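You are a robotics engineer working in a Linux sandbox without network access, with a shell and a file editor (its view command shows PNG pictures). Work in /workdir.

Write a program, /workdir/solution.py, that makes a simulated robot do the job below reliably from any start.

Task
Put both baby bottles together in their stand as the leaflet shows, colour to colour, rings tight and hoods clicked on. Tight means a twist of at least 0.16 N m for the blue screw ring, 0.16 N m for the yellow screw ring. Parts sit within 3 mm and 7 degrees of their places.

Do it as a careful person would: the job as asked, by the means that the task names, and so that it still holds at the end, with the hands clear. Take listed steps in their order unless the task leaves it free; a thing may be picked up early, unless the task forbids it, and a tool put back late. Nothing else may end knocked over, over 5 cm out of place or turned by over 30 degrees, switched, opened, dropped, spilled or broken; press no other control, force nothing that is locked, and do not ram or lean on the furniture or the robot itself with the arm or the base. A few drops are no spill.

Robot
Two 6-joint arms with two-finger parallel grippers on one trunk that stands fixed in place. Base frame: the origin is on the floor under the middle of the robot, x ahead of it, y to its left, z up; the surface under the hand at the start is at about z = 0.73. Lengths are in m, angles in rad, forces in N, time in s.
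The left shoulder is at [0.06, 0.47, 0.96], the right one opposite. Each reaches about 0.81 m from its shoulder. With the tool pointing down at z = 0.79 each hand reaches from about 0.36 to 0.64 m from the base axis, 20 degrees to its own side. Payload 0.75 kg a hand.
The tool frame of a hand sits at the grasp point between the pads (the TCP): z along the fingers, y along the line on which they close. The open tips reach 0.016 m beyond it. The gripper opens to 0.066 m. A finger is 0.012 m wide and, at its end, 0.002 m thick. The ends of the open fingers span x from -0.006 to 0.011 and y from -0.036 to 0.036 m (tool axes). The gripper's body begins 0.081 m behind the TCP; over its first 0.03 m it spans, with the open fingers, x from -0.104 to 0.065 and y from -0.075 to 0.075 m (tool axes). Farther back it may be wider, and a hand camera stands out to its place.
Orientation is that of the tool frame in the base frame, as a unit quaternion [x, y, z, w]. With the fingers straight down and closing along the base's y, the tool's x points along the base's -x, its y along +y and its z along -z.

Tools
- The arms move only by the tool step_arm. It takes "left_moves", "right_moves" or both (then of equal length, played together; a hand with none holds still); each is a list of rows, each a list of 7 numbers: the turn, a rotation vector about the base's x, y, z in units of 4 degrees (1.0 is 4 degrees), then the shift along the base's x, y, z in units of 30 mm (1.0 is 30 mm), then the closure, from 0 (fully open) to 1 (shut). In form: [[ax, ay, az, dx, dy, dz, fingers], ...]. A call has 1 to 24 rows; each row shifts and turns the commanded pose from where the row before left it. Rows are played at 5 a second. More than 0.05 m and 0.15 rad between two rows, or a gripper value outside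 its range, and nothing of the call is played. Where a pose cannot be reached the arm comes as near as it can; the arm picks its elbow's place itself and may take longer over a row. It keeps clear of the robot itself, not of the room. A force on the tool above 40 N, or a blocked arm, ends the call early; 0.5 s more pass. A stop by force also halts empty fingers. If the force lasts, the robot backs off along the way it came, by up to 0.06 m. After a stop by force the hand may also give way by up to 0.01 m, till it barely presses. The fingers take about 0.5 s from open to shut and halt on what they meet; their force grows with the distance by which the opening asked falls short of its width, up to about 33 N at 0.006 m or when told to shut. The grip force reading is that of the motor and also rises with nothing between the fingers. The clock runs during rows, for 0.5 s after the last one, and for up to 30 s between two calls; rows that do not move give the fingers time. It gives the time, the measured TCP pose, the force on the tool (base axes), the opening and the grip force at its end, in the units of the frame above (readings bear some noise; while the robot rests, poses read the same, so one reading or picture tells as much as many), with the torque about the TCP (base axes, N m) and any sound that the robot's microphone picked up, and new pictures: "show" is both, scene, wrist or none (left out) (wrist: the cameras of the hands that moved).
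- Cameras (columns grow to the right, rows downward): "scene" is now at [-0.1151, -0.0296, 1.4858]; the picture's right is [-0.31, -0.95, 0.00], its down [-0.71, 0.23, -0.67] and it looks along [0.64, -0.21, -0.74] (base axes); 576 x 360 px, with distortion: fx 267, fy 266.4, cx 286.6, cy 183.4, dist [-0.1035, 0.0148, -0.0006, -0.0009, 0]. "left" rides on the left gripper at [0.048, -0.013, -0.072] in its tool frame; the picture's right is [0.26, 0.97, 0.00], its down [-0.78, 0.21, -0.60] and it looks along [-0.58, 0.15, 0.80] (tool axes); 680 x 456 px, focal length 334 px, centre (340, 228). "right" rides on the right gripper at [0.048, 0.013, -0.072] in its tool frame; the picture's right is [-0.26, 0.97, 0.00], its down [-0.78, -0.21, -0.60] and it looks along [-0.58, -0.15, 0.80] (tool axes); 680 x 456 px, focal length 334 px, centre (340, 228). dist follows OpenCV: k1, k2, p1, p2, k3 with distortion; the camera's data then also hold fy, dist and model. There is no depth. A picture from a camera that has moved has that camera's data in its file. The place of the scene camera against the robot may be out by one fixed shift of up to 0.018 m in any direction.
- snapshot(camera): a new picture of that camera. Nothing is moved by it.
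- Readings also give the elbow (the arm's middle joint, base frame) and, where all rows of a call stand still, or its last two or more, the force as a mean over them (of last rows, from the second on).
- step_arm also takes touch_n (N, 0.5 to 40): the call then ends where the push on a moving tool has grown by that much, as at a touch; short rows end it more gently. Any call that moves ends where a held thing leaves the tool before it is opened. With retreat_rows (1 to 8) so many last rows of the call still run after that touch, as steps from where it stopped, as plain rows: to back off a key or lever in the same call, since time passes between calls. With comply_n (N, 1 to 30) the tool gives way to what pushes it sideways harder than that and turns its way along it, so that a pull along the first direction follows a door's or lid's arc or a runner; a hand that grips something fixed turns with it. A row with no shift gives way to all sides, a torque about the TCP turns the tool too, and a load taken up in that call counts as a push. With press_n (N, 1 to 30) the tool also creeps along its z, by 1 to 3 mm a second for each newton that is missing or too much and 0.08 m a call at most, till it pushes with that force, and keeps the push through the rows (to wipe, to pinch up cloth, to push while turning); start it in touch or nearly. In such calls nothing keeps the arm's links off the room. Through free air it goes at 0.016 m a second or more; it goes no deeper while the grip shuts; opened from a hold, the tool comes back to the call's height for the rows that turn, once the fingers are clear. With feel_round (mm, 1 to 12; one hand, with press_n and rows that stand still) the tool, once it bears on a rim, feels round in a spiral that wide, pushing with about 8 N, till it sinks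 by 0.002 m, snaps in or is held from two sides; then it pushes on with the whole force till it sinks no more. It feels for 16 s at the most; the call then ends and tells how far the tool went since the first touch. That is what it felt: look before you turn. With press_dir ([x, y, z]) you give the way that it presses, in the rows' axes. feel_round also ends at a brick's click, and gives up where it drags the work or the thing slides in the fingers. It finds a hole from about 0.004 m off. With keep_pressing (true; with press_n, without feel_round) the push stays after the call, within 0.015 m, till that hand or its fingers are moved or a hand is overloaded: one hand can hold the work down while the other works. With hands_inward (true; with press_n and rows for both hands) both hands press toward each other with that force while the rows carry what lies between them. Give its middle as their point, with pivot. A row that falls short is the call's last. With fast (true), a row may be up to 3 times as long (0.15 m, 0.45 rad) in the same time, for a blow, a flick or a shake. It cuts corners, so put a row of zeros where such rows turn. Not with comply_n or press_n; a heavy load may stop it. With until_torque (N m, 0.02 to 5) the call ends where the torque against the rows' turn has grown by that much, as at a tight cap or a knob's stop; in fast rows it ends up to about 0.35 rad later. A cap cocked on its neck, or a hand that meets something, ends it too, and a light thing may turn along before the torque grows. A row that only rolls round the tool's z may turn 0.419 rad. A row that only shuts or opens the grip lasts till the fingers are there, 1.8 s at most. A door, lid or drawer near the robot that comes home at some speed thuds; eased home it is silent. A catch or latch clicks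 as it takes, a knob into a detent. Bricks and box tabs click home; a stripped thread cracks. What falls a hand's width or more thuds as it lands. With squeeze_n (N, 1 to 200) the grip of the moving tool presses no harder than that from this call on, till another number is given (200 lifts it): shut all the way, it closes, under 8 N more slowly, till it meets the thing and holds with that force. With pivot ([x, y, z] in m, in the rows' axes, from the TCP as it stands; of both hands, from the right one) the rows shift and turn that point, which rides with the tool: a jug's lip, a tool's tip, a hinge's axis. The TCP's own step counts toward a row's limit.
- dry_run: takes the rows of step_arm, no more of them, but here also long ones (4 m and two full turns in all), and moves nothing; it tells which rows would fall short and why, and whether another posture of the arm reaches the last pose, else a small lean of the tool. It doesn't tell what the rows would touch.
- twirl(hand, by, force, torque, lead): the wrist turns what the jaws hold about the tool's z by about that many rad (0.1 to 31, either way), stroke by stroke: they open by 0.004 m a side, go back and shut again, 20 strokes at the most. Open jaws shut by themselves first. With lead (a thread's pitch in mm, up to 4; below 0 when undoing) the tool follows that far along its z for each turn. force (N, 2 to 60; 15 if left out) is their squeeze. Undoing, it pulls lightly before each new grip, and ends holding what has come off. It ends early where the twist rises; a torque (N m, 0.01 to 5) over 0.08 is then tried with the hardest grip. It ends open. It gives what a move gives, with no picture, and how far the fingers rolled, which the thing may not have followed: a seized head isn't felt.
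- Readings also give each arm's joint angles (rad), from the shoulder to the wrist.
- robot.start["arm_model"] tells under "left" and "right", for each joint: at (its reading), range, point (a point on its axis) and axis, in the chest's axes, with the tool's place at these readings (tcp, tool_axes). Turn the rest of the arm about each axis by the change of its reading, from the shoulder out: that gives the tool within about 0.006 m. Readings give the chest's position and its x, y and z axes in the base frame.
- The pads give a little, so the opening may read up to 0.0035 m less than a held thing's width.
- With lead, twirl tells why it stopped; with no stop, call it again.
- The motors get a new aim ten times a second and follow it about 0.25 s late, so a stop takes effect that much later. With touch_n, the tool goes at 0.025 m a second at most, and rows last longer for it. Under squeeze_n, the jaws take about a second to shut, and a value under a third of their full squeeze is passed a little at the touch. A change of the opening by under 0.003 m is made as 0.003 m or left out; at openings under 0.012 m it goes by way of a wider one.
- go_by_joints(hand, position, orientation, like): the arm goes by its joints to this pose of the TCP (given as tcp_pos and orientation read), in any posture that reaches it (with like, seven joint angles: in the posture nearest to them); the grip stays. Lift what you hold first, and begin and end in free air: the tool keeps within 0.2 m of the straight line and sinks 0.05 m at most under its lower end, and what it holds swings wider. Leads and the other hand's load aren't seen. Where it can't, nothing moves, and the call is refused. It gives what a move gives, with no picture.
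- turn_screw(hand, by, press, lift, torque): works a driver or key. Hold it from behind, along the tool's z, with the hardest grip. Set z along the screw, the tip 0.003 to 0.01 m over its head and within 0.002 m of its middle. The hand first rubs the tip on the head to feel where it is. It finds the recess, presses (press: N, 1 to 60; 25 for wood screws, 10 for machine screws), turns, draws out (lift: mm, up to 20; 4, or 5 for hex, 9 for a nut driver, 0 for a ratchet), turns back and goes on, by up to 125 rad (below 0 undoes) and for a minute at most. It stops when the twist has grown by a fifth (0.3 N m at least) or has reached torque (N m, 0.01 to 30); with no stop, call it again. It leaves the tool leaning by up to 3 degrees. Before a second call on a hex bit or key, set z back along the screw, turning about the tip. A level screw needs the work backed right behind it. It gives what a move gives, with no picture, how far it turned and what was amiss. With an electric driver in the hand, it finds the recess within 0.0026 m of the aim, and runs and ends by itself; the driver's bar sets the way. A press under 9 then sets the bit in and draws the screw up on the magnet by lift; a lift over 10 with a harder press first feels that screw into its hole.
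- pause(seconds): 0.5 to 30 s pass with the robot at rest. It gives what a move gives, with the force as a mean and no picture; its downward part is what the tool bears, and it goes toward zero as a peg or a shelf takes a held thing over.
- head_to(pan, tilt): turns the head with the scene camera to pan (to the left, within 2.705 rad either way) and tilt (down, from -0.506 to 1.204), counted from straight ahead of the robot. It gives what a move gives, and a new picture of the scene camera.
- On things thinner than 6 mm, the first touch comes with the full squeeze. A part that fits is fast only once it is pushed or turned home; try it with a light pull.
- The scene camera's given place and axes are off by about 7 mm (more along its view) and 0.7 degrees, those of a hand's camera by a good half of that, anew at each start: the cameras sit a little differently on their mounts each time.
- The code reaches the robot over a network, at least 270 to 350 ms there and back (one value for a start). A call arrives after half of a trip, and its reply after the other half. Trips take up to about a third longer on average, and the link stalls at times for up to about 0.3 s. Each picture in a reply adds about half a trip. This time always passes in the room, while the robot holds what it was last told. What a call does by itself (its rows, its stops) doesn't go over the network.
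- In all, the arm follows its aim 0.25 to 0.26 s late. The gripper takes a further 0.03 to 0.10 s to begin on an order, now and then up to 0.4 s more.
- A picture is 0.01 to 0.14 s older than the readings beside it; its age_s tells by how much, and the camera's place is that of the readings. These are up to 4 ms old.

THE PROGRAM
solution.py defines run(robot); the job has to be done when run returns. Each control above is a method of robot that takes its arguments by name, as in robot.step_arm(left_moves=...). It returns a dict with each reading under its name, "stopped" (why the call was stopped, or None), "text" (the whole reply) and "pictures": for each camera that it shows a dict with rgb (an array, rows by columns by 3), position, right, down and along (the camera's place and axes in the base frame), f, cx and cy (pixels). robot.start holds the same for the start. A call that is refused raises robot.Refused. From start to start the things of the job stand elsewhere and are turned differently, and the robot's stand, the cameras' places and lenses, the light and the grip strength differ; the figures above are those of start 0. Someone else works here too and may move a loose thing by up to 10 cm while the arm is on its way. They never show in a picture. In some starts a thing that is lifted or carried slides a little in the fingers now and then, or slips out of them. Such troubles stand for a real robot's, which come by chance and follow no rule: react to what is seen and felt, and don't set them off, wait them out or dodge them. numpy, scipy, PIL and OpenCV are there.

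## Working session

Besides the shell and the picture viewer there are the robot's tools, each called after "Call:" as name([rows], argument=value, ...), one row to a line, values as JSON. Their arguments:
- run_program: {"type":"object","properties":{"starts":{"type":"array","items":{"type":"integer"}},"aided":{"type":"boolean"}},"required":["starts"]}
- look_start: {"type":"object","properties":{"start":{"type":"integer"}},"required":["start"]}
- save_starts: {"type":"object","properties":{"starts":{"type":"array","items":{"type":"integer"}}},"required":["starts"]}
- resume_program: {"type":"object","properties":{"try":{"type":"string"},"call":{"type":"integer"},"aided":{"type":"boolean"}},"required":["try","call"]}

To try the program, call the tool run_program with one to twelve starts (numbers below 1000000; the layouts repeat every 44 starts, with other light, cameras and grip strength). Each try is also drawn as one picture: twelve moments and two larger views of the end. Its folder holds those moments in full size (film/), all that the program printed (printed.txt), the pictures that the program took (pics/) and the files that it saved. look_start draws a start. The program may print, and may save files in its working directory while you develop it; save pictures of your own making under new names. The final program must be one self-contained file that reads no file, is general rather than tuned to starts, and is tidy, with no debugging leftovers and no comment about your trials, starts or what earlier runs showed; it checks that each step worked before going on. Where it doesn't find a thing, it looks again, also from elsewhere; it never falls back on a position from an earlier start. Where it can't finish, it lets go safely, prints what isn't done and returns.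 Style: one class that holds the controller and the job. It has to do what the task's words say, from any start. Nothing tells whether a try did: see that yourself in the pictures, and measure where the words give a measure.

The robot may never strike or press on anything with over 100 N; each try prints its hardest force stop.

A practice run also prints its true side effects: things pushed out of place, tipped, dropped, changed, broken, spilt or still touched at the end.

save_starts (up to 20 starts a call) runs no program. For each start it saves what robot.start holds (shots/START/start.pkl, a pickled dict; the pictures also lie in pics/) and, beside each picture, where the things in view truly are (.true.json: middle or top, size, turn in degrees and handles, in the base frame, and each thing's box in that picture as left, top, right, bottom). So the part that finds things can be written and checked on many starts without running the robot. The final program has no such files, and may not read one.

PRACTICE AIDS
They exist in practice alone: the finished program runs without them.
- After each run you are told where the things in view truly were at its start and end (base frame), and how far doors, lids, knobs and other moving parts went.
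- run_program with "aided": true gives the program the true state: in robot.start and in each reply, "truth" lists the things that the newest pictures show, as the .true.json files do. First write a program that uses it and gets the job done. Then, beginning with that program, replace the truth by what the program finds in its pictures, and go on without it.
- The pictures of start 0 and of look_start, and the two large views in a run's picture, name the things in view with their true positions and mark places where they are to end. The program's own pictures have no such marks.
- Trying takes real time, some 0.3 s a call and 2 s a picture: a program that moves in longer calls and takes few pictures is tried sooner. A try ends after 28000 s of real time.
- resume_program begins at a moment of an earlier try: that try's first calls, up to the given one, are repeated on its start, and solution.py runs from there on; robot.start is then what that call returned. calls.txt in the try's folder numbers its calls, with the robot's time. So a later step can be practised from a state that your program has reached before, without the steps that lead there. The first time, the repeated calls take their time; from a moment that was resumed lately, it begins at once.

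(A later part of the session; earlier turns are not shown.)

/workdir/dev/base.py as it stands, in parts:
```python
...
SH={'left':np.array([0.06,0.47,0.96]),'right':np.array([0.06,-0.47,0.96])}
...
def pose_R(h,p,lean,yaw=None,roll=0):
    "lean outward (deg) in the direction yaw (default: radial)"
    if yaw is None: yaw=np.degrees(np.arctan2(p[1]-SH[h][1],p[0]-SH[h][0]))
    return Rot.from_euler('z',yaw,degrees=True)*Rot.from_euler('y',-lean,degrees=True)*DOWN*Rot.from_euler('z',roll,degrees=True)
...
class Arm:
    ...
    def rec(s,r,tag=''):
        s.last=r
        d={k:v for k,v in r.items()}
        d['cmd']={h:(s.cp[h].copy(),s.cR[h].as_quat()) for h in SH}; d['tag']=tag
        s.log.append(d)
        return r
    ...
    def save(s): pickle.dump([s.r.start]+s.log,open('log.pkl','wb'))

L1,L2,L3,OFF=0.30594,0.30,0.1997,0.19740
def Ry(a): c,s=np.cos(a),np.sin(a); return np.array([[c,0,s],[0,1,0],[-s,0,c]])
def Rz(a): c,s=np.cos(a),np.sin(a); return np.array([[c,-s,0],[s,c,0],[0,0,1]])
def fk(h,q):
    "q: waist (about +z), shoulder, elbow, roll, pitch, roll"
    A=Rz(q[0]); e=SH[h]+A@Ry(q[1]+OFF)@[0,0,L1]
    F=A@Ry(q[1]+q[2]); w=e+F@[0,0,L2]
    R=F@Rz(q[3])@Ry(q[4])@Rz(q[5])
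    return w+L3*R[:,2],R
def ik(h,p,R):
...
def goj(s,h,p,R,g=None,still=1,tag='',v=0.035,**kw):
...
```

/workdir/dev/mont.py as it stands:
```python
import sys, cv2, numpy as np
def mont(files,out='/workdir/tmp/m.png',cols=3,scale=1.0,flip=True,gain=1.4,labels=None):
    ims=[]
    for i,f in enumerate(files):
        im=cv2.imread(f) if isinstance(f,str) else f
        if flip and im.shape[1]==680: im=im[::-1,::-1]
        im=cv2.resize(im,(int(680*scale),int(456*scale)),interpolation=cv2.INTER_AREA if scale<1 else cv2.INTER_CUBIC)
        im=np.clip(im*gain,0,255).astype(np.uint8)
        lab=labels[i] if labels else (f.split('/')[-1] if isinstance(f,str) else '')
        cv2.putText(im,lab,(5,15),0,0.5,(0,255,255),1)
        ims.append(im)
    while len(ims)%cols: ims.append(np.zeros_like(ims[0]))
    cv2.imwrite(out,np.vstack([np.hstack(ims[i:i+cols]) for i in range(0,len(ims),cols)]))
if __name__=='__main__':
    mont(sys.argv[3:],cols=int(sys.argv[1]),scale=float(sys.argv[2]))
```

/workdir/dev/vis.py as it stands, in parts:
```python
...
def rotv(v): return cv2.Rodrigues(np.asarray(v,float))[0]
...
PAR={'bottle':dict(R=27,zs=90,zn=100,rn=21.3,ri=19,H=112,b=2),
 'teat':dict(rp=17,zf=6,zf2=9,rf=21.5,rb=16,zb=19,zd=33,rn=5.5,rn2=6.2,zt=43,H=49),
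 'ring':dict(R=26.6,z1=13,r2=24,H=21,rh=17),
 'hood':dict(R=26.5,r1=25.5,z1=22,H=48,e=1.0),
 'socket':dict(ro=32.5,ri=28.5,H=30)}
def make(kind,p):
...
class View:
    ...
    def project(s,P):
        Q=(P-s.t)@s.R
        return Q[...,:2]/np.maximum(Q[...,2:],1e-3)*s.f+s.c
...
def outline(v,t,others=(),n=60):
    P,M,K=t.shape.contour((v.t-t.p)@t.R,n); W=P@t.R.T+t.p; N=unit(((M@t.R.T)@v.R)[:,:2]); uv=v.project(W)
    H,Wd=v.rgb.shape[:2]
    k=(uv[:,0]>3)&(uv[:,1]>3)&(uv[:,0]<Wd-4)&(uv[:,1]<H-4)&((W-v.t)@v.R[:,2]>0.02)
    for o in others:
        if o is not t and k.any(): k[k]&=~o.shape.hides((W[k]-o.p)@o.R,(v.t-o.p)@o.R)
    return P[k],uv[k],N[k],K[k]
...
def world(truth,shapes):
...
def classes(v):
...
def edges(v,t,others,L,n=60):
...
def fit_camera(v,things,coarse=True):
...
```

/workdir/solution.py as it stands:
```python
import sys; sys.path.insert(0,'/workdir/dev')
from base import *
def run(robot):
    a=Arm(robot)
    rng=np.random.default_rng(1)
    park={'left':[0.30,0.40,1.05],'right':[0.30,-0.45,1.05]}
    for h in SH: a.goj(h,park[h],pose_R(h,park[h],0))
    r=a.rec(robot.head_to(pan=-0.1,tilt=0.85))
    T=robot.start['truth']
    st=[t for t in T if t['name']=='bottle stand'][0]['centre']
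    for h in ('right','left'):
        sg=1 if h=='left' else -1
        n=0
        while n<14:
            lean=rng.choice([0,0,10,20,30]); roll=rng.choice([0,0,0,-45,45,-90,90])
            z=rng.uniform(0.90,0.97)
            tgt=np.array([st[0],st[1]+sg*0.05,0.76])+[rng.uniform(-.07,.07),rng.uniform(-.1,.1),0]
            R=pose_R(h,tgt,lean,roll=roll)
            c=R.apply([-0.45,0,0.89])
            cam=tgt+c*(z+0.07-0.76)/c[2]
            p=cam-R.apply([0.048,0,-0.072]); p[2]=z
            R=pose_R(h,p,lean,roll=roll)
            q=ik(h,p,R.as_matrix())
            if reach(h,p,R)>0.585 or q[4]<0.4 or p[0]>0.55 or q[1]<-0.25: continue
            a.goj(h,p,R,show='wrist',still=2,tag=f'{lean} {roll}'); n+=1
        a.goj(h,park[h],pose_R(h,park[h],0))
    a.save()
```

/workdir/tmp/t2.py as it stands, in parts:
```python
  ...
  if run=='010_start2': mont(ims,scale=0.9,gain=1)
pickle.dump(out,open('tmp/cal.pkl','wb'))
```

View /workdir/tmp/m.png

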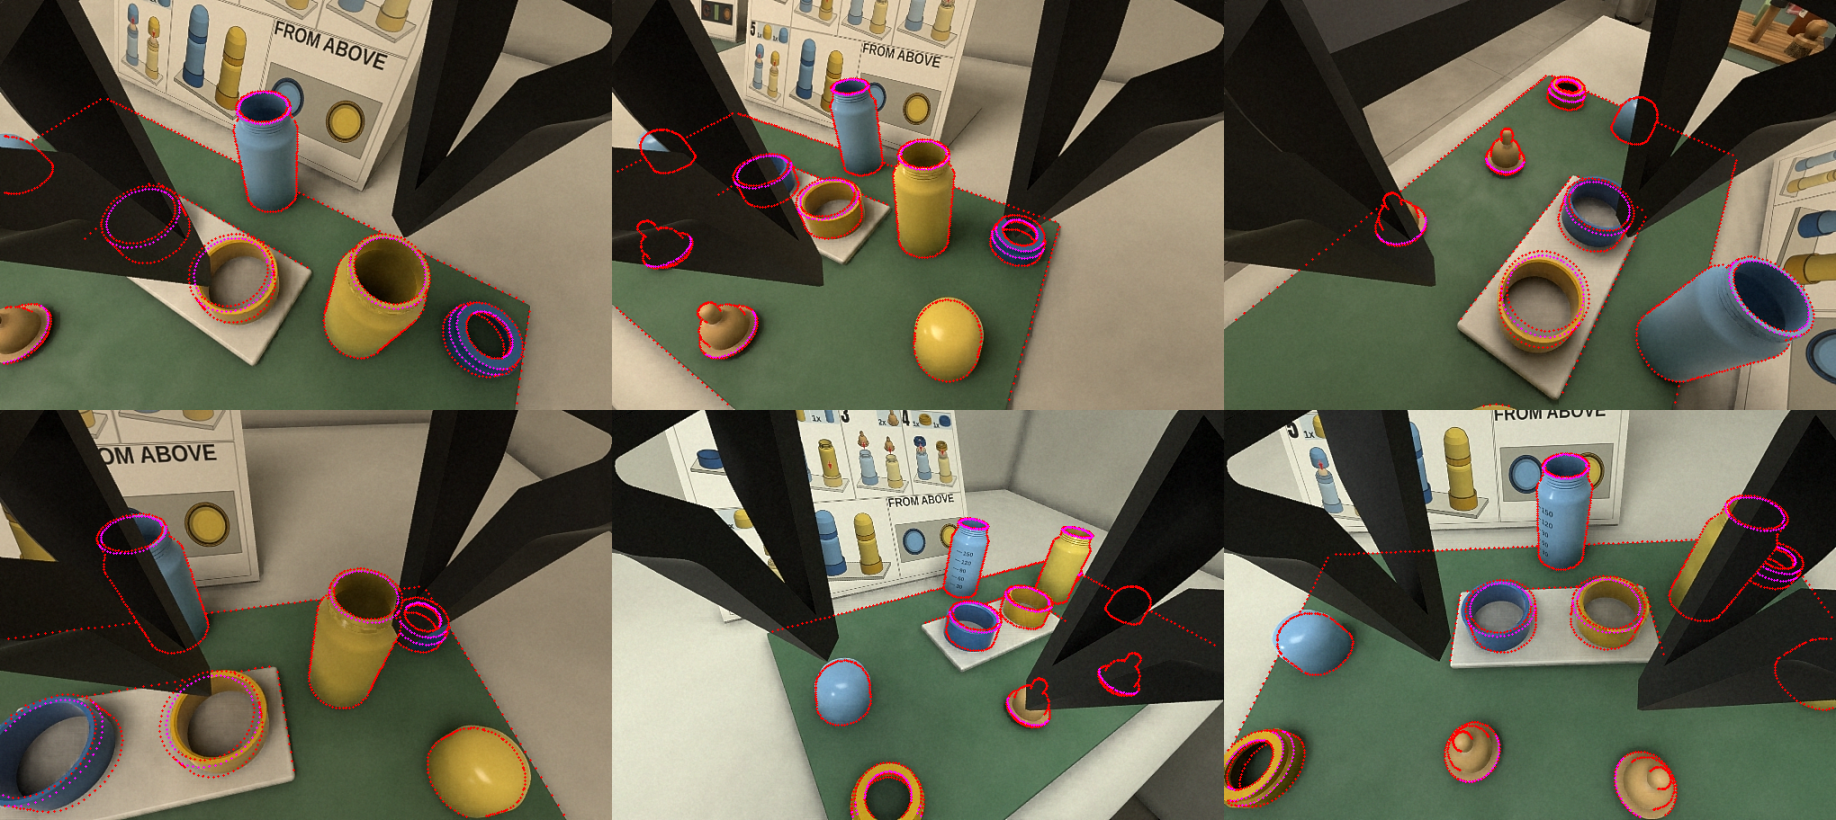

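```bash
cd /workdir; cat > dev/ba.py <<'E'
import sys; sys.path.insert(0,'dev')
from vis import *; import vis,pickle,json,copy; from mont import mont
from scipy.spatial import cKDTree
np.set_printoptions(linewidth=200,suppress=True,precision=2)
C=pickle.load(open('tmp/cal.pkl','rb'))
try: PAR=json.load(open('tmp/par.json'))
except: PAR['place']=dict(bx=2,by=48,yx=2,yy=-48,z=8,f=0)
free=[(k,n) for k in PAR for n in PAR[k] if (k,n) not in (('place','z'),('teat','rp'))]
def build(P): return {k:make(k,p) for k,p in P.items() if k!='place'}
def mk(o,P,sh):
    W=world(o['truth'],sh); g=P['place']; st=[t for t in W if t.kind=='plate'][0]
    for t in W:
        if t.kind=='socket': t.p=st.p+np.array([g[t.colour[0]+'x'],g[t.colour[0]+'y'],g['z']])/1000
    return W
def resid(v,t,e,K):
    P,uv,N,K2=outline(v,t,(),120); r=np.zeros(len(e))
    for kk in (True,False):
        a,b=K==kk,K2==kk
        if a.any() and b.any():
            _,j=cKDTree(uv[b]).query(e[a]); r[a]=((uv[b][j]-e[a])*N[b][j]).sum(1)
    return r
if __name__=='__main__':
  C=[o for i,o in enumerate(C) if i%2==0 or o['run'][:3]=='006']
  for it,L in enumerate(eval(sys.argv[1])):
    sh=build(PAR); H=np.zeros((len(free),)*2); gq=np.zeros(len(free)); tot=[]
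    alt=[]
    for k,n in free:
        P=copy.deepcopy(PAR); d=0.02 if n=='e' else 0.3; P[k][n]+=d; alt.append((P,build(P),d))
    for o in C:
        v=View(o['pic']); v.R,v.t=o['R'],o['t']; v.f*=1+PAR['place']['f']/100; W=mk(o,PAR,sh); fit_camera(v,W,False); o['R'],o['t']=v.R,v.t
        Wa=[mk(o,P,s) for P,s,d in alt]; Js,Jc,rs,ws=[],[],[],[]
        for ti,t in enumerate(W):
            P,e,N,w,K=edges(v,t,W,L)
            if len(P)<5: continue
            X=P@t.R.T+t.p; r=((v.project(X)-e)*N).sum(1); J=np.zeros((len(r),len(free)))
            r0=resid(v,t,e,K) if t.kind in PAR else None
            for fi,(k,n) in enumerate(free):
                if n=='f': J[:,fi]=((v.project(X)-v.c)*N).sum(1)/100
                elif k==t.kind or (k=='place' and t.kind=='socket'): J[:,fi]=np.clip((resid(v,Wa[fi][ti],e,K)-r0)/alt[fi][2],-20 if n=='e' else -4,20 if n=='e' else 4)
            R,tt=v.R.copy(),v.t.copy(); jc=[]
            for a in range(6):
                x=np.eye(6)[a]*1e-4; v.R=rotv(x[:3])@R; v.t=tt+x[3:]; jc.append((((v.project(X)-e)*N).sum(1)-r)/1e-4)
            v.R,v.t=R,tt
            Js.append(J);Jc.append(np.array(jc).T);rs.append(r);ws.append(w/(1+(r/(L/3))**2))
        sw=np.sqrt(np.concatenate(ws)); J=np.vstack(Js)*sw[:,None]; A=np.vstack(Jc)*sw[:,None]; r=np.concatenate(rs); tot.append(np.median(abs(r))); r=r*sw
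        Q,_=np.linalg.qr(A); J-=Q@(Q.T@J); H+=J.T@J; gq+=J.T@r
    dx=-np.linalg.solve(H+np.eye(len(free))*3,gq)
    for (k,n),d in zip(free,dx): PAR[k][n]=round(float(PAR[k][n]+np.clip(d,-2,2)),3)
    print(it,np.mean(tot),flush=True)
  print(json.dumps(PAR)); json.dump(PAR,open('tmp/par.json','w'))
E
time python3 dev/ba.py "[6,5,4,3,3,2,2]"
```

```text
0 0.8700178907829468
1 0.582848442805699
2 0.5247018696454687
3 0.44912554250913633
4 0.3849269292913962
5 0.32960866427311314
6 0.3169821571500514
{"bottle": {"R": 26.97, "zs": 89.871, "zn": 101.689, "rn": 21.291, "ri": 18.712, "H": 112.821, "b": 3.391}, "teat": {"rp": 17, "zf": 8.475, "zf2": 9.807, "rf": 21.617, "rb": 15.947, "zb": 18.551, "zd": 35.047, "rn": 5.803, "rn2": 6.278, "zt": 44.518, "H": 50.261}, "ring": {"R": 27.371, "z1": 13.852, "r2": 23.909, "H": 21.174, "rh": 16.591}, "hood": {"R": 26.785, "r1": 26.811, "z1": 17.139, "H": 49.825, "e": 0.731}, "socket": {"ro": 31.72, "ri": 27.866, "H": 29.469}, "place": {"bx": 0.172, "by": 55.009, "yx": 0.139, "yy": -55.135, "z": 8, "f": -0.419}}
real	1m11.570s
user	1m55.586s
sys	0m1.729s
```

```bash
cd /workdir; cat > dev/refit.py <<'E'
from ba import *
from base import ik,SH,Rz
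PAR['place'].update(bx=0,by=55,yx=0,yy=-55)
sh=build(PAR)
for o in C:
    v=View(o['pic']); v.R,v.t=o['R'],o['t']; W=mk(o,PAR,sh); classes(v)
    fit_camera(v,W,False); o['n'],o['r']=fit_camera(v,W,False); o['R'],o['t']=v.R,v.t
    h=o['h']; d=o['d']; p=np.array(d[h+'_tcp_pos']); R=Rot.from_quat(d[h+'_orientation']).as_matrix()
    q=ik(h,p,R); Q=Rz(q[0]); dR=v.R@v.R0.T
    ptrue=v.t+dR@(p-v.t0)
    o['dp']=ptrue-p; o['dr']=Rot.from_matrix(dR).as_rotvec(); o['q']=q
    if o['run'] in('010_start1','010_start10'): print(o['run'][4:],h[0],d['tag'].ljust(7),np.round(q,2),'dp',np.round(Q.T@o['dp']*1000,1),'dr',np.round(np.degrees(Q.T@o['dr']),1),round(float(o['r']),2))
pickle.dump(C,open('tmp/cal.pkl','wb'))
E
python3 dev/refit.py
```

```text
start1 r 10 -45  [ 0.81  0.37  1.38  0.02  1.24 -0.79] dp [2.4 9.7 1.3] dr [-2.1 -2.7  0.8] 0.25
start1 r 0 0     [ 0.72  0.57  1.17  0.02  1.41 -0.02] dp [ 3.7 10.1 -0.1] dr [-2.1 -2.8  0.7] 0.21
start1 r 20 -45  [ 0.64  0.31  1.75  0.04  0.76 -0.82] dp [ 2.  10.9  2.1] dr [-1.8 -2.6  1.5] 0.28
start1 r 20 90   [ 0.94  0.24  1.71 -0.03  0.88  1.59] dp [ 9.4 10.7  5.4] dr [-1.8 -3.3  1.4] 0.26
start1 r 10 45   [ 1.    0.52  1.19 -0.01  1.26  0.8 ] dp [ 7.9 11.3  3.2] dr [-1.7 -3.2  0.9] 0.28
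start1 r 10 0    [ 0.69  0.03  1.98  0.02  0.98 -0.01] dp [4.1 9.6 2. ] dr [-1.8 -2.8  1.4] 0.31
start1 r 10 45   [ 0.89  0.18  1.7  -0.    1.1   0.79] dp [ 7.7 10.7  2.9] dr [-1.8 -3.1  1.2] 0.31
start1 r 0 0     [0.84 0.68 0.9  0.01 1.57 0.  ] dp [ 4.1 10.5  0.2] dr [-2.  -2.8  0.4] 0.24
start1 r 20 0    [ 0.83  0.24  1.87  0.03  0.69 -0.03] dp [ 5.3 13.1  3.4] dr [-1.5 -2.8  1.8] 0.29
start1 r 10 -90  [ 0.76  0.56  1.23  0.02  1.21 -1.58] dp [2.1 7.8 0.8] dr [-2.4 -2.5  0.9] 0.3
start1 r 30 -90  [ 0.59 -0.03  2.01  0.04  0.68 -1.61] dp [0.6 8.  3.9] dr [-2.1 -2.5  1.3] 0.3
start1 r 0 90    [ 0.8   0.59  1.14 -0.02  1.42  1.58] dp [7.6 8.3 0.6] dr [-2.2 -3.2  0.8] 0.25
start1 r 10 45   [ 0.97  0.58  1.1  -0.    1.31  0.79] dp [ 7.6 11.2  2.9] dr [-1.8 -3.2  0.8] 0.26
start1 r 0 45    [ 0.78  0.58  1.21 -0.    1.34  0.79] dp [ 6.6 10.   0.6] dr [-1.9 -2.9  0.9] 0.29
start1 l 30 -90  [-0.99  0.52  1.44  0.03  0.66 -1.59] dp [-0.2 -8.4  2.1] dr [ 1.  -0.9 -2.8] 0.26
start1 l 10 0    [-0.9   0.4   1.59 -0.03  0.99  0.01] dp [-3.1 -0.4  1.5] dr [ 0.4 -0.6 -2.9] 0.31
start1 l 20 0    [-0.8  -0.19  2.21 -0.03  0.78  0.04] dp [-3.4 -0.6  0.2] dr [ 1.  -0.7 -2.8] 0.29
start1 l 10 45   [-0.62  0.47  1.34 -0.03  1.18  0.8 ] dp [-1.1  3.1  1.9] dr [ 0.6 -0.8 -2.9] 0.31
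start1 l 20 90   [-0.83  0.61  1.18 -0.03  1.05  1.58] dp [4.3 3.1 3.4] dr [ 1.  -1.1 -2.8] 0.3
start1 l 0 0     [-0.82  0.68  0.98 -0.02  1.49  0.02] dp [-2.9 -0.4  2.3] dr [-0.2 -0.5 -3. ] 0.27
start1 l 0 -45   [-1.06  0.74  0.89 -0.    1.51 -0.78] dp [-2.4 -5.2  2. ] dr [-0.4 -0.7 -3.1] 0.26
start1 l 10 0    [-0.85  0.27  1.72 -0.02  1.    0.01] dp [-3.2 -0.6  1.4] dr [ 0.4 -0.6 -3. ] 0.28
start1 l 20 45   [-0.6   0.12  1.79 -0.04  0.92  0.81] dp [-0.6  3.4  1.9] dr [ 1.1 -0.7 -2.7] 0.32
start1 l 10 0    [-0.96  0.39  1.46 -0.02  1.13  0.02] dp [-3.1 -0.5  1.6] dr [ 0.4 -0.7 -3. ] 0.3
start1 l 20 -45  [-0.91  0.4   1.55 -0.    0.83 -0.78] dp [-3.3 -4.9  1.1] dr [ 0.7 -0.7 -2.9] 0.25
start1 l 20 0    [-0.8  -0.2   2.28 -0.03  0.72  0.02] dp [-3.5 -0.7 -0.1] dr [ 1.  -0.7 -2.8] 0.33
start1 l 10 0    [-0.76  0.12  1.72 -0.02  1.13  0.03] dp [-3.5 -0.4  1.3] dr [ 0.4 -0.7 -3. ] 0.26
start1 l 20 -45  [-0.92 -0.02  2.11 -0.01  0.7  -0.77] dp [-3.2 -5.1  1.3] dr [ 0.7 -0.6 -2.8] 0.29
start10 r 10 -45  [ 0.75  0.47  1.23  0.02  1.3  -0.79] dp [-0.5 -2.9 -0.1] dr [-0.5  0.9  2.9] 0.25
start10 r 0 0     [ 0.68  0.75  0.87  0.01  1.54 -0.01] dp [-2.1 -3.  -0. ] dr [0.1 0.7 2.9] 0.27
start10 r 20 -45  [ 0.6   0.42  1.58  0.03  0.83 -0.81] dp [ 0.4 -2.6 -0.4] dr [-0.9  0.9  2.9] 0.33
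start10 r 20 90   [ 0.86  0.35  1.54 -0.02  0.93  1.58] dp [-2.6 -0.8 -1. ] dr [-0.9  0.5  2.9] 0.26
start10 r 10 45   [0.93 0.66 0.96 0.   1.35 0.79] dp [-3.8 -1.9 -0.8] dr [-0.5  0.5  2.9] 0.31
start10 r 10 0    [ 0.63  0.15  1.82  0.02  1.02 -0.01] dp [-1.1 -3.  -0.5] dr [-0.2  0.8  3. ] 0.3
start10 r 10 45   [0.81 0.31 1.52 0.01 1.15 0.78] dp [-2.6 -2.4 -0.7] dr [-0.3  0.7  3. ] 0.27
start10 r 20 0    [ 0.77  0.32  1.72  0.03  0.75 -0.02] dp [-1.3 -2.8 -0.9] dr [-0.9  0.7  2.9] 0.35
start10 r 10 -90  [ 0.7   0.7   0.99  0.02  1.32 -1.57] dp [ 1.1 -1.9  0.7] dr [-0.6  1.1  2.9] 0.31
start10 r 30 -90  [ 0.54  0.07  1.89  0.03  0.71 -1.6 ] dp [ 2.  -1.7  0.1] dr [-1.5  1.   2.6] 0.22
start10 r 0 90    [ 0.73  0.77  0.81 -0.02  1.56  1.57] dp [-2.9 -0.9  0.7] dr [0.1 0.5 2.9] 0.2
start10 r 10 45   [ 0.9   0.74  0.82 -0.    1.44  0.79] dp [-3.6 -2.  -0.8] dr [-0.4  0.5  2.9] 0.32
start10 r 0 45    [0.71 0.74 0.93 0.   1.48 0.79] dp [-3.  -2.2  0.2] dr [0.1 0.6 3. ] 0.24
start10 r 30 -90  [ 0.46  0.34  1.74  0.02  0.59 -1.59] dp [ 1.8 -2.1  0.5] dr [-1.5  1.1  2.7] 0.32
start10 l 10 0    [-0.83  0.48  1.43 -0.02  1.07  0.01] dp [ 4.5 -3.2  0.5] dr [0.8 0.4 1.8] 0.29
start10 l 20 0    [-0.73 -0.07  2.1  -0.04  0.78  0.04] dp [ 4.1 -3.7  0.8] dr [0.4 0.4 1.6] 0.27
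start10 l 10 45   [-0.58  0.62  1.1  -0.03  1.28  0.79] dp [ 2.  -4.8  0.9] dr [1.2 0.3 2. ] 0.22
start10 l 20 90   [-0.78  0.74  0.95 -0.02  1.14  1.58] dp [-0.5 -4.2 -0.2] dr [0.9 0.1 2. ] 0.28
start10 l 30 0    [-0.8  -0.19  2.23 -0.06  0.59  0.07] dp [ 3.5 -3.6  1.5] dr [-0.1  0.5  1.3] 0.23
start10 l 10 0    [-0.79  0.34  1.59 -0.03  1.05  0.03] dp [ 4.5 -3.3  0.7] dr [0.8 0.4 1.8] 0.24
start10 l 20 45   [-0.56  0.23  1.64 -0.03  0.97  0.81] dp [ 1.4 -5.3  1.1] dr [0.8 0.3 1.8] 0.23
start10 l 10 0    [-0.9   0.51  1.28 -0.02  1.19  0.02] dp [ 4.8 -3.2  0.3] dr [0.9 0.4 1.9] 0.26
start10 l 20 -45  [-0.85  0.52  1.35 -0.    0.91 -0.78] dp [ 5.  -1.5  1.1] dr [0.2 0.1 1.5] 0.35
start10 l 20 0    [-0.77 -0.24  2.21 -0.04  0.83  0.04] dp [ 4.2 -2.9  0.5] dr [0.4 0.4 1.6] 0.3
start10 l 20 0    [-0.73 -0.1   2.19 -0.04  0.72  0.04] dp [ 4.1 -3.4  0.8] dr [0.3 0.4 1.5] 0.29
start10 l 10 0    [-0.7   0.25  1.57 -0.02  1.16  0.03] dp [ 4.4 -3.2  0.8] dr [0.8 0.4 1.9] 0.24
start10 l 20 -45  [-0.84  0.1   1.98 -0.01  0.71 -0.78] dp [ 4.9 -0.9  1.3] dr [0.1 0.3 1.4] 0.29
start10 l 30 45   [-0.57 -0.02  2.16 -0.07  0.51  0.85] dp [ 0.6 -6.   0.5] dr [0.2 0.3 1.5] 0.27
```

```bash
cd /workdir; cat > dev/kin.py <<'E'
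import sys; sys.path.insert(0,'dev')
from base import *
from vis import rotv,View
from scipy.optimize import least_squares
np.set_printoptions(linewidth=220,suppress=True,precision=1)
C=pickle.load(open('tmp/cal.pkl','rb'))
G={'off':(6,.05),'mt':(3,.005),'mr':(3,.01),'bt':(3,.005),'br':(2,.01),'sag':(3,.02),'len':(3,.002),'gain':(5,.02),'back':(6,.005),'ecc':(10,.01)}
def model(o,x):
    q=o['q'].copy(); h=o['h']; z=lambda k:x.get(k,np.zeros(G[k][0]))
    p0,R0=fk(h,q); Rm=R0.T@o['R0']; tm=R0.T@(o['t0']-p0)
    a=np.sin(q[1]+OFF);b=np.sin(q[1]+q[2]);c=np.sin(q[1]+q[2]+q[4])
    g=np.array([a*1.0+b*.6+.12*c,b+.2*c,c])
    qq=q+z('off'); qq[[1,2,4]]+=z('sag')*g; qq[[0,1,2,4,5]]+=z('gain')*(q-[0.75*(1 if h=='right' else -1),.3,1.5,0,1.1,0])[[0,1,2,4,5]]
    qq+=z('back')*o['dir']
    qq[[0,1,2,4,5]]+=z('ecc')[:5]*np.sin(q[[0,1,2,4,5]])+z('ecc')[5:]*np.cos(q[[0,1,2,4,5]])
    A=rotv([*z('br'),0])@Rz(qq[0]); l=z('len')
    F=A@Ry(qq[1]+qq[2]); R=F@Rz(qq[3])@Ry(qq[4])@Rz(qq[5])
    p=SH[h]+z('bt')+A@Ry(qq[1]+OFF)@[0,0,L1+l[0]]+F@[0,0,L2+l[1]]+R[:,2]*(L3+l[2])
    return p+R@(tm+z('mt')),R@rotv(z('mr'))@Rm
def errs(O,x):
    E=[]
    for o in O:
        t,R=model(o,x); look=o['R'][:,2]*0.2
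        dR=R@o['R'].T
        E.append(np.r_[(t+dR@look-o['t']-look)*1000,np.degrees(Rot.from_matrix(dR).as_rotvec())])
    return np.array(E)
def fit(O,keys):
    def un(v):
        x={};i=0
        for k in keys: x[k]=v[i:i+G[k][0]]*G[k][1]; i+=G[k][0]
        return x
    s=least_squares(lambda v:np.r_[(errs(O,un(v))/[.4,.4,.4,.12,.12,.12]).ravel(),v],np.zeros(sum(G[k][0] for k in keys)),loss='soft_l1',f_scale=2)
    x=un(s.x); return x,errs(O,x)
groups={}
for o in C:
    v=View(o['pic']); o['R0'],o['t0']=v.R0,v.t0
    h=o['h']; qc=ik(h,o['d']['cmd'][h][0],Rot.from_quat(o['d']['cmd'][h][1]).as_matrix())
    o['dir']=np.clip((qc-o['q']+[0,.012,.012,0,0,0])/[.005,.01,.01,.005,.004,.004],-1,1)
    groups.setdefault((o['run'],o['h']),[]).append(o)
if __name__=='__main__':
  for keys in (['off','mt','mr'],['off','mt','mr','bt'],['off','mt','mr','bt','br'],['off','mt','mr','bt','sag'],['off','mt','mr','bt','br','sag','len','gain'],['off','mt','mr','bt','br','back']):
    print(keys); A=[]
    for k,O in groups.items():
        if len(O)<10: continue
        x,E=fit(O,keys); A.append(E)
        if len(keys)==5 and keys[-1]=='br' or keys[-1]=='sag': print('  ',k,' '.join(f"{n}{np.degrees(v) if n not in('mt','bt','len') else v*1000}" for n,v in x.items()))
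    print('   rms',np.round(np.sqrt((np.vstack(A)**2).mean(0)),2).tolist())
E
time python3 dev/kin.py
```

```text
['off', 'mt', 'mr']
   rms [0.44, 0.66, 0.66, 0.09, 0.11, 0.04]
['off', 'mt', 'mr', 'bt']
   rms [0.17, 0.19, 0.25, 0.06, 0.07, 0.03]
['off', 'mt', 'mr', 'bt', 'br']
   ('010_start1', 'right') off[ 0.8 -0.2 -0.8 -2.6 -2.3  0.5] mt[0.1 2.3 0.7] mr[-0.3  0.1 -0. ] bt[-11.7   1.9  -1.4] br[-0.1  0.5]
   ('010_start1', 'left') off[ 0.1 -0.2 -0.  -0.2 -0.8  3.1] mt[ 5.3  2.  -1.6] mr[-0.   0.4  0.1] bt[-2.4 -1.6 -0.4] br[0.  0.1]
   ('010_start2', 'right') off[ 0.6 -0.3 -0.1 -2.2  1.2 -2.3] mt[ 3.3  0.9 -2.6] mr[ 0.1 -0.2 -0.1] bt[ 3.4  2.1 -0.4] br[-0.2  0.2]
   ('010_start2', 'left') off[ 0.2 -0.1 -0.1 -0.7  3.  -0.4] mt[-0.6  3.1 -3.3] mr[-0.1  0.  -0. ] bt[ 9.9 -0.6 -1.9] br[ 0.  -0.1]
   ('010_start6', 'right') off[ 0.8  0.3 -0.1 -2.8 -0.3  3.6] mt[ 0.8  3.8 -0.2] mr[-0.5  0.2  0.1] bt[-0.7  2.6  1. ] br[-0.2 -0.2]
   ('010_start6', 'left') off[ 0.7  0.4 -0.6 -2.   0.4 -1. ] mt[ 4.8 -0.3 -5.7] mr[ 0.2 -0.1 -0.1] bt[-1.2  0.6 -0.7] br[-0.1 -0.2]
   ('010_start10', 'right') off[ 0.1 -0.  -0.2 -0.1  0.9 -2.7] mt[ 0.8 -2.2  0.7] mr[-0.3  0.1 -0.1] bt[ 2.2 -0.6  0.1] br[-0.1 -0. ]
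   ('010_start10', 'left') off[-0.4 -0.2  0.2  1.  -0.1 -2.5] mt[-3.1 -2.5 -1.6] mr[ 0.1  0.4 -0.1] bt[ 1.1 -2.6 -0.8] br[ 0.3 -0.2]
   rms [0.16, 0.17, 0.2, 0.04, 0.06, 0.03]
['off', 'mt', 'mr', 'bt', 'sag']
   ('010_start1', 'right') off[ 0.8 -0.2 -0.3 -2.4 -2.2  0.4] mt[0.1 2.3 0.9] mr[-0.4  0.2 -0. ] bt[-10.6   2.   -2.5] sag[ 0.1 -0.4 -0. ]
   ('010_start1', 'left') off[ 0.1 -0.1 -0.2 -0.2 -0.8  3.1] mt[ 5.4  2.  -1.8] mr[-0.   0.4  0.1] bt[-2.3 -1.6 -0.5] sag[-0.   0.2 -0.1]
   ('010_start2', 'right') off[ 0.6 -0.  -0.1 -2.2  1.2 -2.3] mt[ 3.2  0.9 -2.6] mr[ 0.1 -0.2 -0.1] bt[ 3.4  2.  -0.5] sag[-0. -0.  0.]
   ('010_start2', 'left') off[ 0.2 -0.4  0.3 -0.6  3.1 -0.4] mt[-0.6  3.1 -3.4] mr[-0.1  0.  -0. ] bt[10.  -0.8 -2.9] sag[ 0.1 -0.4  0.1]
   ('010_start6', 'right') off[ 0.8  0.1 -0.4 -3.  -0.2  3.7] mt[ 0.8  3.9 -0.1] mr[-0.4  0.2  0.1] bt[-0.9  3.1  0.2] sag[0.1 0.4 0.2]
   ('010_start6', 'left') off[ 0.8  0.3 -0.7 -1.9  0.3 -1. ] mt[ 4.8 -0.3 -6. ] mr[ 0.1 -0.2 -0.1] bt[-1.5  0.3 -0.5] sag[-0.   0.1 -0.1]
   ('010_start10', 'right') off[ 0.1  0.5 -0.5 -0.2  0.8 -2.7] mt[ 0.7 -2.2  0.6] mr[-0.3  0.1 -0.1] bt[ 1.4 -1.1  1.8] sag[-0.2  0.2 -0. ]
   ('010_start10', 'left') off[-0.3  0.1  0.2  1.3 -0.1 -2.5] mt[-3.2 -2.6 -2.4] mr[-0.1  0.4 -0. ] bt[ 0.5 -2.9 -1.1] sag[-0.1 -0.1 -0.2]
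   rms [0.17, 0.19, 0.24, 0.05, 0.06, 0.03]
['off', 'mt', 'mr', 'bt', 'br', 'sag', 'len', 'gain']
   rms [0.14, 0.15, 0.17, 0.04, 0.05, 0.02]
['off', 'mt', 'mr', 'bt', 'br', 'back']
   rms [0.15, 0.17, 0.18, 0.04, 0.06, 0.03]
real	0m23.390s
user	0m23.507s
sys	0m0.076s
```

```bash
cd /workdir; python3 - <<'E'
s=open('solution.py').read()
s=s.replace("while n<14","while n<10").replace("    a.save()","""    p=[0.42,0.03,0.95]
    a.goj('left',p,pose_R('left',p,0))
    pr=[0.33,-0.17,0.95]
    a.goj('right',pr,pose_R('right',pr,45,yaw=55),show='both')
    for roll in (0,45,90,135,180-20,-45,-90):
        a.goj('left',p,pose_R('left',p,0,roll=roll),still=3)
        a.rec(robot.snapshot(camera='right'),'grip')
    a.save()""")
open('solution.py','w').write(s)
E
```

```text
(no output)
```

Call:
run_program(starts=[13], aided=true)

```text
start 13: the program crashed; ended at 85 s after 25 calls; force stops 0; side effects: none; picture: runs/011_start13/film.png
truly, at the start (base frame, m): blue baby bottle middle [0.5, 0.098, 0.796], turned 70.0 degrees; bottle teat middle [0.304, -0.075, 0.764], turned 80.0 degrees; yellow baby bottle middle [0.455, -0.256, 0.796], turned -105.0 degrees; bottle teat middle [0.495, -0.089, 0.764], turned -43.0 degrees; blue screw ring middle [0.308, -0.265, 0.75], turned 42.0 degrees; blue bottle hood middle [0.38, 0.167, 0.764], turned 90.0 degrees; yellow screw ring middle [0.274, -0.168, 0.75], turned 61.0 degrees; yellow bottle hood middle [0.386, -0.344, 0.764], turned -92.0 degrees; bottle stand middle [0.4, -0.065, 0.759], turned -90.0 degrees; green draining board middle [0.37, -0.065, 0.735], turned -90.0 degrees
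truly, at the end (base frame, m): blue baby bottle middle [0.5, 0.098, 0.796], turned 70.0 degrees; bottle teat middle [0.304, -0.075, 0.764], turned 80.0 degrees; yellow baby bottle middle [0.455, -0.256, 0.796], turned -105.0 degrees; bottle teat middle [0.495, -0.089, 0.764], turned -43.0 degrees; blue screw ring middle [0.308, -0.265, 0.75], turned 42.0 degrees; blue bottle hood middle [0.38, 0.167, 0.764], turned 90.0 degrees; yellow screw ring middle [0.274, -0.168, 0.75], turned 61.0 degrees; yellow bottle hood middle [0.386, -0.344, 0.764], turned -92.0 degrees
Traceback (most recent call last):
  File "solution.py", line 28, in run
    a.goj('left',p,pose_R('left',p,0))
    ~~~~~^^^^^^^^^^^^^^^^^^^^^^^^^^^^^
  File "/workdir/dev/base.py", line 68, in goj
    assert reach(h,p,R)<0.598,(p,reach(h,p,R))
           ^^^^^^^^^^^^^^^^^^
AssertionError: ([0.42, 0.03, 0.95], np.float64(0.5994163828258282))
```

```bash
cd /workdir; sed -i "s/p=\[0.42,0.03,0.95\]/p=[0.39,0.04,0.95]/; s/pr=\[0.33,-0.17,0.95\]/pr=[0.31,-0.16,0.95]/; s/pose_R('right',pr,45,yaw=55)/pose_R('right',pr,40)/" solution.py; python3 - <<'E'
import sys; sys.path.insert(0,'dev')
from base import *
np.set_printoptions(linewidth=200,suppress=True,precision=4)
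pr=[0.31,-0.16,0.95]; print(ik('right',pr,pose_R('right',pr,40).as_matrix()))
for i in range(5):
    d=pickle.load(open(f'shots/{i}/start.pkl','rb'))
    for h in SH:
        p=d['pictures'][h]; R=Rot.from_quat(d[h+'_orientation']).as_matrix()
        print(h,R.T@(p['position']-d[h+'_tcp_pos']),R.T@p['right'],R.T@p['along'],p['f'],p['cx'],p['cy'],p['rgb'].shape, d['pictures']['scene']['f'],d['pictures']['scene']['rgb'].shape)
E
```

```text
[ 0.8921 -0.1396  2.2826 -0.      0.3004  0.    ]
left [ 0.0488 -0.0142 -0.0731] [ 0.2553  0.9669 -0.0035] [-0.576   0.155   0.8026] 333.9 340.0 228.0 (456, 680, 3) 267.0 (360, 576, 3)
right [ 0.0482  0.0123 -0.0724] [-0.2573  0.9663 -0.0009] [-0.5758 -0.1525  0.8032] 333.9 340.0 228.0 (456, 680, 3) 267.0 (360, 576, 3)
left [ 0.049  -0.0116 -0.0729] [ 0.2568  0.9665 -0.0003] [-0.5768  0.1535  0.8023] 333.9 340.0 228.0 (456, 680, 3) 279.5 (360, 576, 3)
right [ 0.0487  0.0129 -0.0726] [-0.2568  0.9664 -0.002 ] [-0.577  -0.1516  0.8025] 333.9 340.0 228.0 (456, 680, 3) 279.5 (360, 576, 3)
left [ 0.0484 -0.0116 -0.0731] [ 0.2582  0.9661 -0.0004] [-0.5764  0.1545  0.8024] 333.9 340.0 228.0 (456, 680, 3) 309.8 (360, 576, 3)
right [ 0.0484  0.0133 -0.0723] [-0.2546  0.9671 -0.0007] [-0.5762 -0.151   0.8033] 333.9 340.0 228.0 (456, 680, 3) 309.8 (360, 576, 3)
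left [ 0.0473 -0.0138 -0.0732] [ 0.2565  0.9666 -0.0009] [-0.5768  0.1537  0.8023] 333.9 340.0 228.0 (456, 680, 3) 321.9 (360, 576, 3)
right [ 0.0481  0.0128 -0.0724] [-0.2575  0.9663 -0.001 ] [-0.5773 -0.1529  0.802 ] 333.9 340.0 228.0 (456, 680, 3) 321.9 (360, 576, 3)
left [ 0.0495 -0.0122 -0.0734] [0.2575 0.9663 0.0014] [-0.5778  0.1529  0.8017] 333.9 340.0 228.0 (456, 680, 3) 282.8 (360, 576, 3)
right [ 0.0488  0.0128 -0.0723] [-0.2546  0.9671 -0.0003] [-0.5778 -0.1518  0.802 ] 333.9 340.0 228.0 (456, 680, 3) 282.8 (360, 576, 3)
```

Call:
run_program(starts=[13], aided=true)

```text
start 13: the program ran to its end; ended at 120 s after 42 calls; force stops 0; side effects: none; picture: runs/012_start13/film.png
truly, at the start (base frame, m): blue baby bottle middle [0.5, 0.098, 0.796], turned 70.0 degrees; bottle teat middle [0.304, -0.075, 0.764], turned 80.0 degrees; yellow baby bottle middle [0.455, -0.256, 0.796], turned -105.0 degrees; bottle teat middle [0.495, -0.089, 0.764], turned -43.0 degrees; blue screw ring middle [0.308, -0.265, 0.75], turned 42.0 degrees; blue bottle hood middle [0.38, 0.167, 0.764], turned 90.0 degrees; yellow screw ring middle [0.274, -0.168, 0.75], turned 61.0 degrees; yellow bottle hood middle [0.386, -0.344, 0.764], turned -92.0 degrees; bottle stand middle [0.4, -0.065, 0.759], turned -90.0 degrees; green draining board middle [0.37, -0.065, 0.735], turned -90.0 degrees
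truly, at the end (base frame, m): blue baby bottle middle [0.5, 0.098, 0.796], turned 70.0 degrees; bottle teat middle [0.304, -0.075, 0.764], turned 80.0 degrees; yellow baby bottle middle [0.455, -0.256, 0.796], turned -105.0 degrees; bottle teat middle [0.495, -0.089, 0.764], turned -43.0 degrees; blue screw ring middle [0.308, -0.265, 0.75], turned 42.0 degrees; blue bottle hood middle [0.38, 0.167, 0.764], turned 90.0 degrees; yellow screw ring middle [0.274, -0.168, 0.75], turned 61.0 degrees; yellow bottle hood middle [0.386, -0.344, 0.764], turned -92.0 degrees; bottle stand middle [0.4, -0.065, 0.759], turned -90.0 degrees; green draining board middle [0.37, -0.065, 0.735], turned -90.0 degrees; bottle leaflet middle [0.701, -0.047, 0.863], turned -100.0 degrees
```

```bash
cd /workdir; python3 - <<'E'
import sys; sys.path.insert(0,'dev')
from base import *
np.set_printoptions(linewidth=200,suppress=True,precision=5)
for run in ['010_start1','010_start2','012_start13']:
  L=pickle.load(open(f'runs/{run}/log.pkl','rb'))
  for h in SH:
    A=[]
    for d in L[1:]:
        if h in d['pictures']:
            p=d['pictures'][h]; R=Rot.from_quat(d[h+'_orientation']).as_matrix()
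            A.append(np.r_[R.T@(p['position']-d[h+'_tcp_pos']),R.T@p['right'],R.T@p['along']])
    print(h,np.mean(A,0),np.std(A,0).max())
E
python3 dev/mont.py 3 0.9 $(ls runs/012_start13/pics/*right.png | tail -6)
```

```text
left [ 0.04907 -0.01263 -0.07335  0.25621  0.96661 -0.00064 -0.57563  0.15312  0.80323] 0.0012606482784566465
right [ 0.0485   0.01296 -0.07242 -0.25604  0.96667 -0.00061 -0.57668 -0.15225  0.80266] 0.0010354447822050231
left [ 0.04878 -0.01225 -0.07319  0.25808  0.9661  -0.00046 -0.57596  0.15423  0.80282] 0.0011984943770045541
right [ 0.04837  0.0129  -0.07238 -0.25426  0.96716 -0.00077 -0.57693 -0.15106  0.80271] 0.0010159905462618747
left [ 0.04742 -0.01277 -0.07279  0.25467  0.96701 -0.001   -0.57738  0.15288  0.80203] 0.0008861029074702009Traceback (most recent call last):
  File "<stdin>", line 10, in <module>
KeyError: 'right_orientation'
```

View /workdir/tmp/m.png

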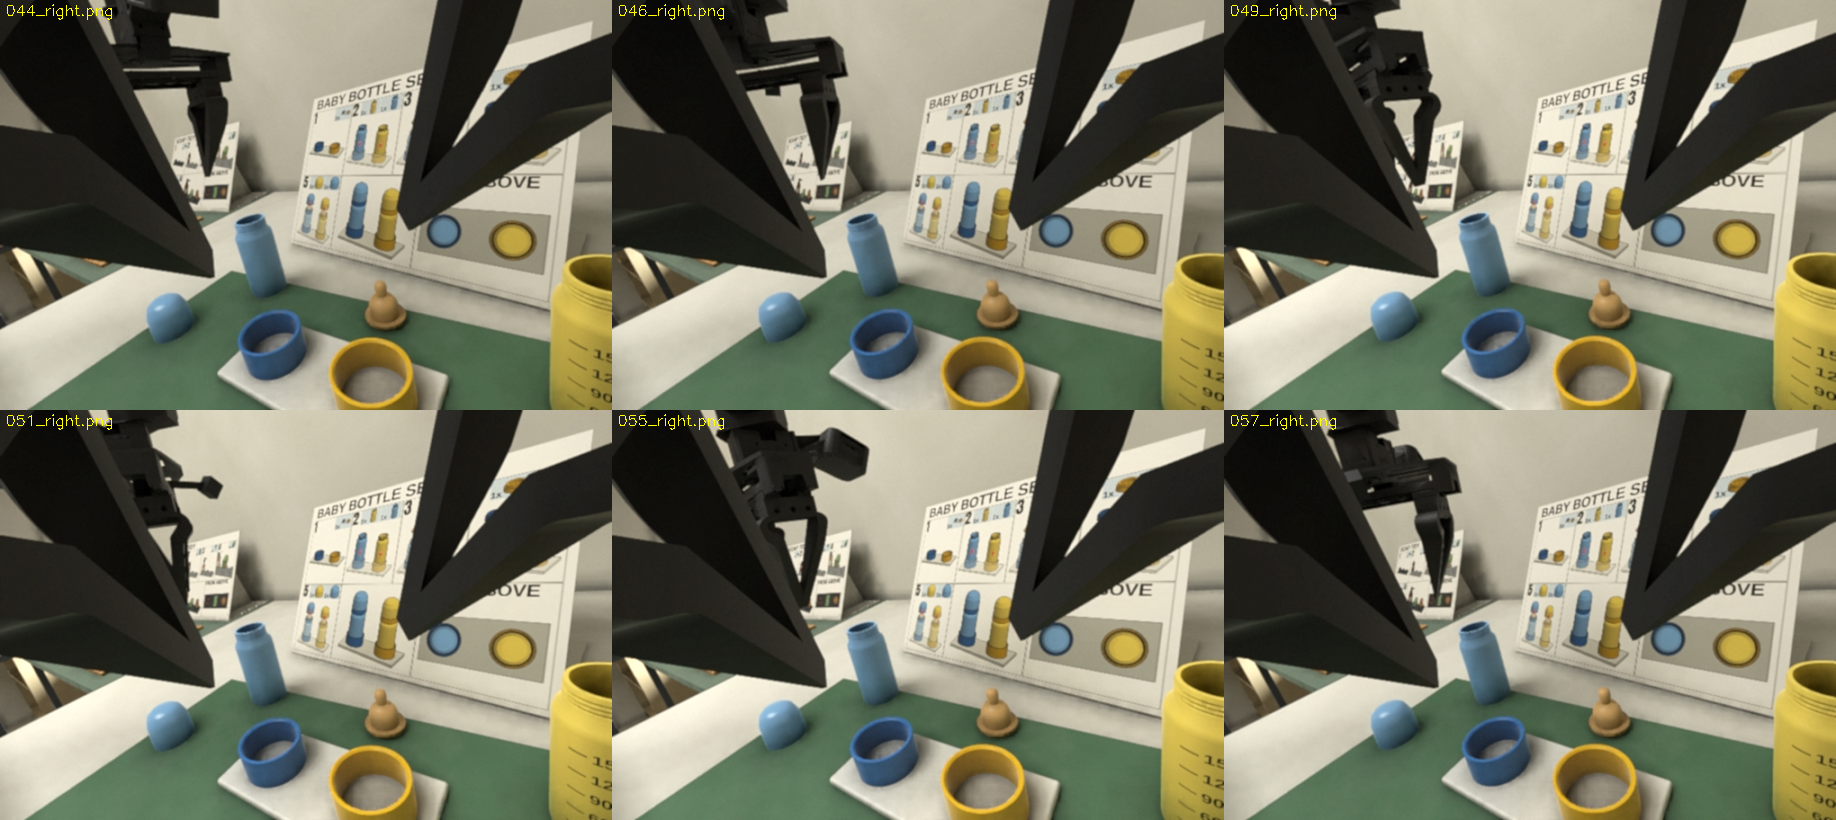

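```bash
cd /workdir; python3 - <<'E'
import sys; sys.path.insert(0,'dev')
from base import *
np.set_printoptions(linewidth=200,suppress=True,precision=1)
for run in ['010_start1']:
  L=pickle.load(open(f'runs/{run}/log.pkl','rb'))
  for h in SH:
    for d in L[1:]:
        if h in d['pictures']:
            p=d['pictures'][h]; R=Rot.from_quat(d[h+'_orientation']).as_matrix(); tp=np.array(d[h+'_tcp_pos'])
            q=np.array(d[h+'_joint angles'])[[0,1,3,4,5,6]]*([-1,1,1,-1,1,-1] if h=='left' else 1)
            pf,Rf=fk(h,q)
            print(h,d['tag'].ljust(8),R.T@(p['position']-tp)*1000,'fk-tcp',Rz(q[0]).T@(pf-tp)*1000,np.degrees(Rz(q[0]).T@Rot.from_matrix(Rf@R.T).as_rotvec()).round(2).tolist(),p['age_s'])
d=L[-1]; print(d['text'])
E
```

```text
left 30 -90   [ 48.1 -12.3 -73.4] fk-tcp [0.6 0.2 0.3] [-0.03, 0.05, -0.12] 0.049
left 10 0     [ 49.1 -12.9 -73.6] fk-tcp [0.6 0.  0.1] [0.05, 0.02, -0.05] 0.024
left 20 0     [ 49.4 -12.4 -73.5] fk-tcp [-0.2  0.5 -0.4] [0.04, 0.16, -0.01] 0.026
left 10 45    [ 49.1 -13.  -73.2] fk-tcp [ 0.6 -0.4  0.3] [0.03, 0.03, -0.11] 0.024
left 20 90    [ 48.3 -13.8 -73.7] fk-tcp [ 0.5 -0.4  0.4] [0.16, -0.05, -0.11] 0.056
left 0 0      [ 49.6 -12.6 -73. ] fk-tcp [ 0.4 -0.3 -0.1] [-0.01, -0.03, -0.07] 0.055
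left 0 -45    [ 49.2 -12.1 -73.1] fk-tcp [ 0.5 -0.2 -0.3] [-0.01, -0.01, -0.1] 0.056
left 10 0     [ 49.4 -12.7 -73.3] fk-tcp [ 0.6  0.4 -0.1] [-0.02, 0.08, -0.02] 0.024
left 20 45    [ 49.1 -13.3 -73.5] fk-tcp [0.5 0.2 0.3] [0.12, -0.07, -0.07] 0.036
left 10 0     [ 49.7 -12.7 -73.1] fk-tcp [ 0.4  0.2 -0.2] [-0.16, -0.02, 0.11] 0.034
left 20 -45   [ 48.6 -12.  -73.5] fk-tcp [0.2 0.2 0. ] [-0.1, 0.01, -0.08] 0.025
left 20 0     [ 49.3 -12.5 -73.4] fk-tcp [ 0.4  0.2 -0.1] [-0.03, 0.07, -0.01] 0.027
left 10 0     [ 49.3 -12.7 -73.4] fk-tcp [ 0.6  0.4 -0.1] [0.01, 0.05, 0.06] 0.028
left 20 -45   [ 48.8 -12.1 -73.2] fk-tcp [ 0.4 -0.4 -0.1] [0.01, 0.12, -0.12] 0.026
right 10 -45   [ 48.2  13.1 -72.4] fk-tcp [0.5 0.5 0.1] [-0.04, -0.02, 0.17] 0.034
right 0 0      [ 49.   13.  -72.4] fk-tcp [ 0.1  0.3 -0.1] [-0.03, -0.0, 0.09] 0.046
right 20 -45   [ 48.4  13.  -72.5] fk-tcp [ 0.3 -0.4 -0.1] [-0.1, 0.01, -0.02] 0.044
right 20 90    [ 48.7  12.7 -72.5] fk-tcp [0.9 0.2 0.4] [0.09, -0.05, 0.0] 0.023
right 10 45    [ 48.5  13.1 -72.4] fk-tcp [ 0.6  0.  -0.6] [0.12, 0.05, -0.02] 0.055
right 10 0     [ 48.6  13.  -72.4] fk-tcp [ 0.3 -0.3  0.1] [-0.05, 0.0, -0.01] 0.023
right 10 45    [ 48.5  12.7 -72.5] fk-tcp [ 0.4 -0.3 -0.3] [0.0, 0.13, 0.04] 0.045
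right 0 0      [ 48.5  13.3 -72.2] fk-tcp [ 0.1  0.  -1.2] [-0.0, 0.14, 0.04] 0.036
right 20 0     [ 48.5  13.2 -72.2] fk-tcp [-0.1  0.1 -1.1] [0.0, 0.2, 0.01] 0.037
right 10 -90   [ 48.1  13.  -72.6] fk-tcp [ 0.3 -0.5 -0.2] [-0.08, 0.07, 0.02] 0.05
right 30 -90   [ 48.2  12.8 -72.6] fk-tcp [ 0.3  0.5 -0.3] [-0.08, 0.11, 0.08] 0.051
right 0 90     [ 48.7  12.5 -72.4] fk-tcp [0.2 0.  0.2] [0.03, -0.12, 0.06] 0.035
right 10 45    [ 48.5  13.2 -72.4] fk-tcp [0.5 0.6 0.3] [-0.01, 0.05, 0.05] 0.037
right 0 45     [ 48.6  12.9 -72.4] fk-tcp [ 0.3  0.3 -0.3] [0.08, 0.09, 0.11] 0.025
t: 100.9
left_tcp_pos: [0.2987, 0.4001, 1.0501]
left_orientation: [0.142, 0.99, -0.008, -0.009]
left_ft_force: [-0.3, -1.0, -3.8]
left_ft_torque: [0.03, -0.14, 0.06]
left_gripper_width: 0.066
left_finger_force: 0.1
left_joint angles: [0.269, -0.353, 0.0, 1.963, 0.019, 1.546, -0.016]
left_elbow: [0.014, 0.483, 1.2622]
right_tcp_pos: [0.2996, -0.4469, 1.0545]
right_orientation: [-0.04, 0.999, 0.007, 0.001]
right_ft_force: [0.4, 0.2, 0.9]
right_ft_torque: [-0.02, 0.02, -0.05]
right_gripper_width: 0.066
right_finger_force: 0.1
right_joint angles: [0.084, -0.393, 0.0, 1.983, 0.014, 1.55, 0.003]
right_elbow: [0.0011, -0.4751, 1.2599]
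left joints allow a turn about the tool's z of: [2.967, -2.967]
chest position: [0.0, 0.0, 0.96]
chest axes: [[1.0, 0.0, 0.0], [0.0, 1.0, 0.0], [0.0, 0.0, 1.0]]
head pan, tilt: [-0.099, 0.85]
```

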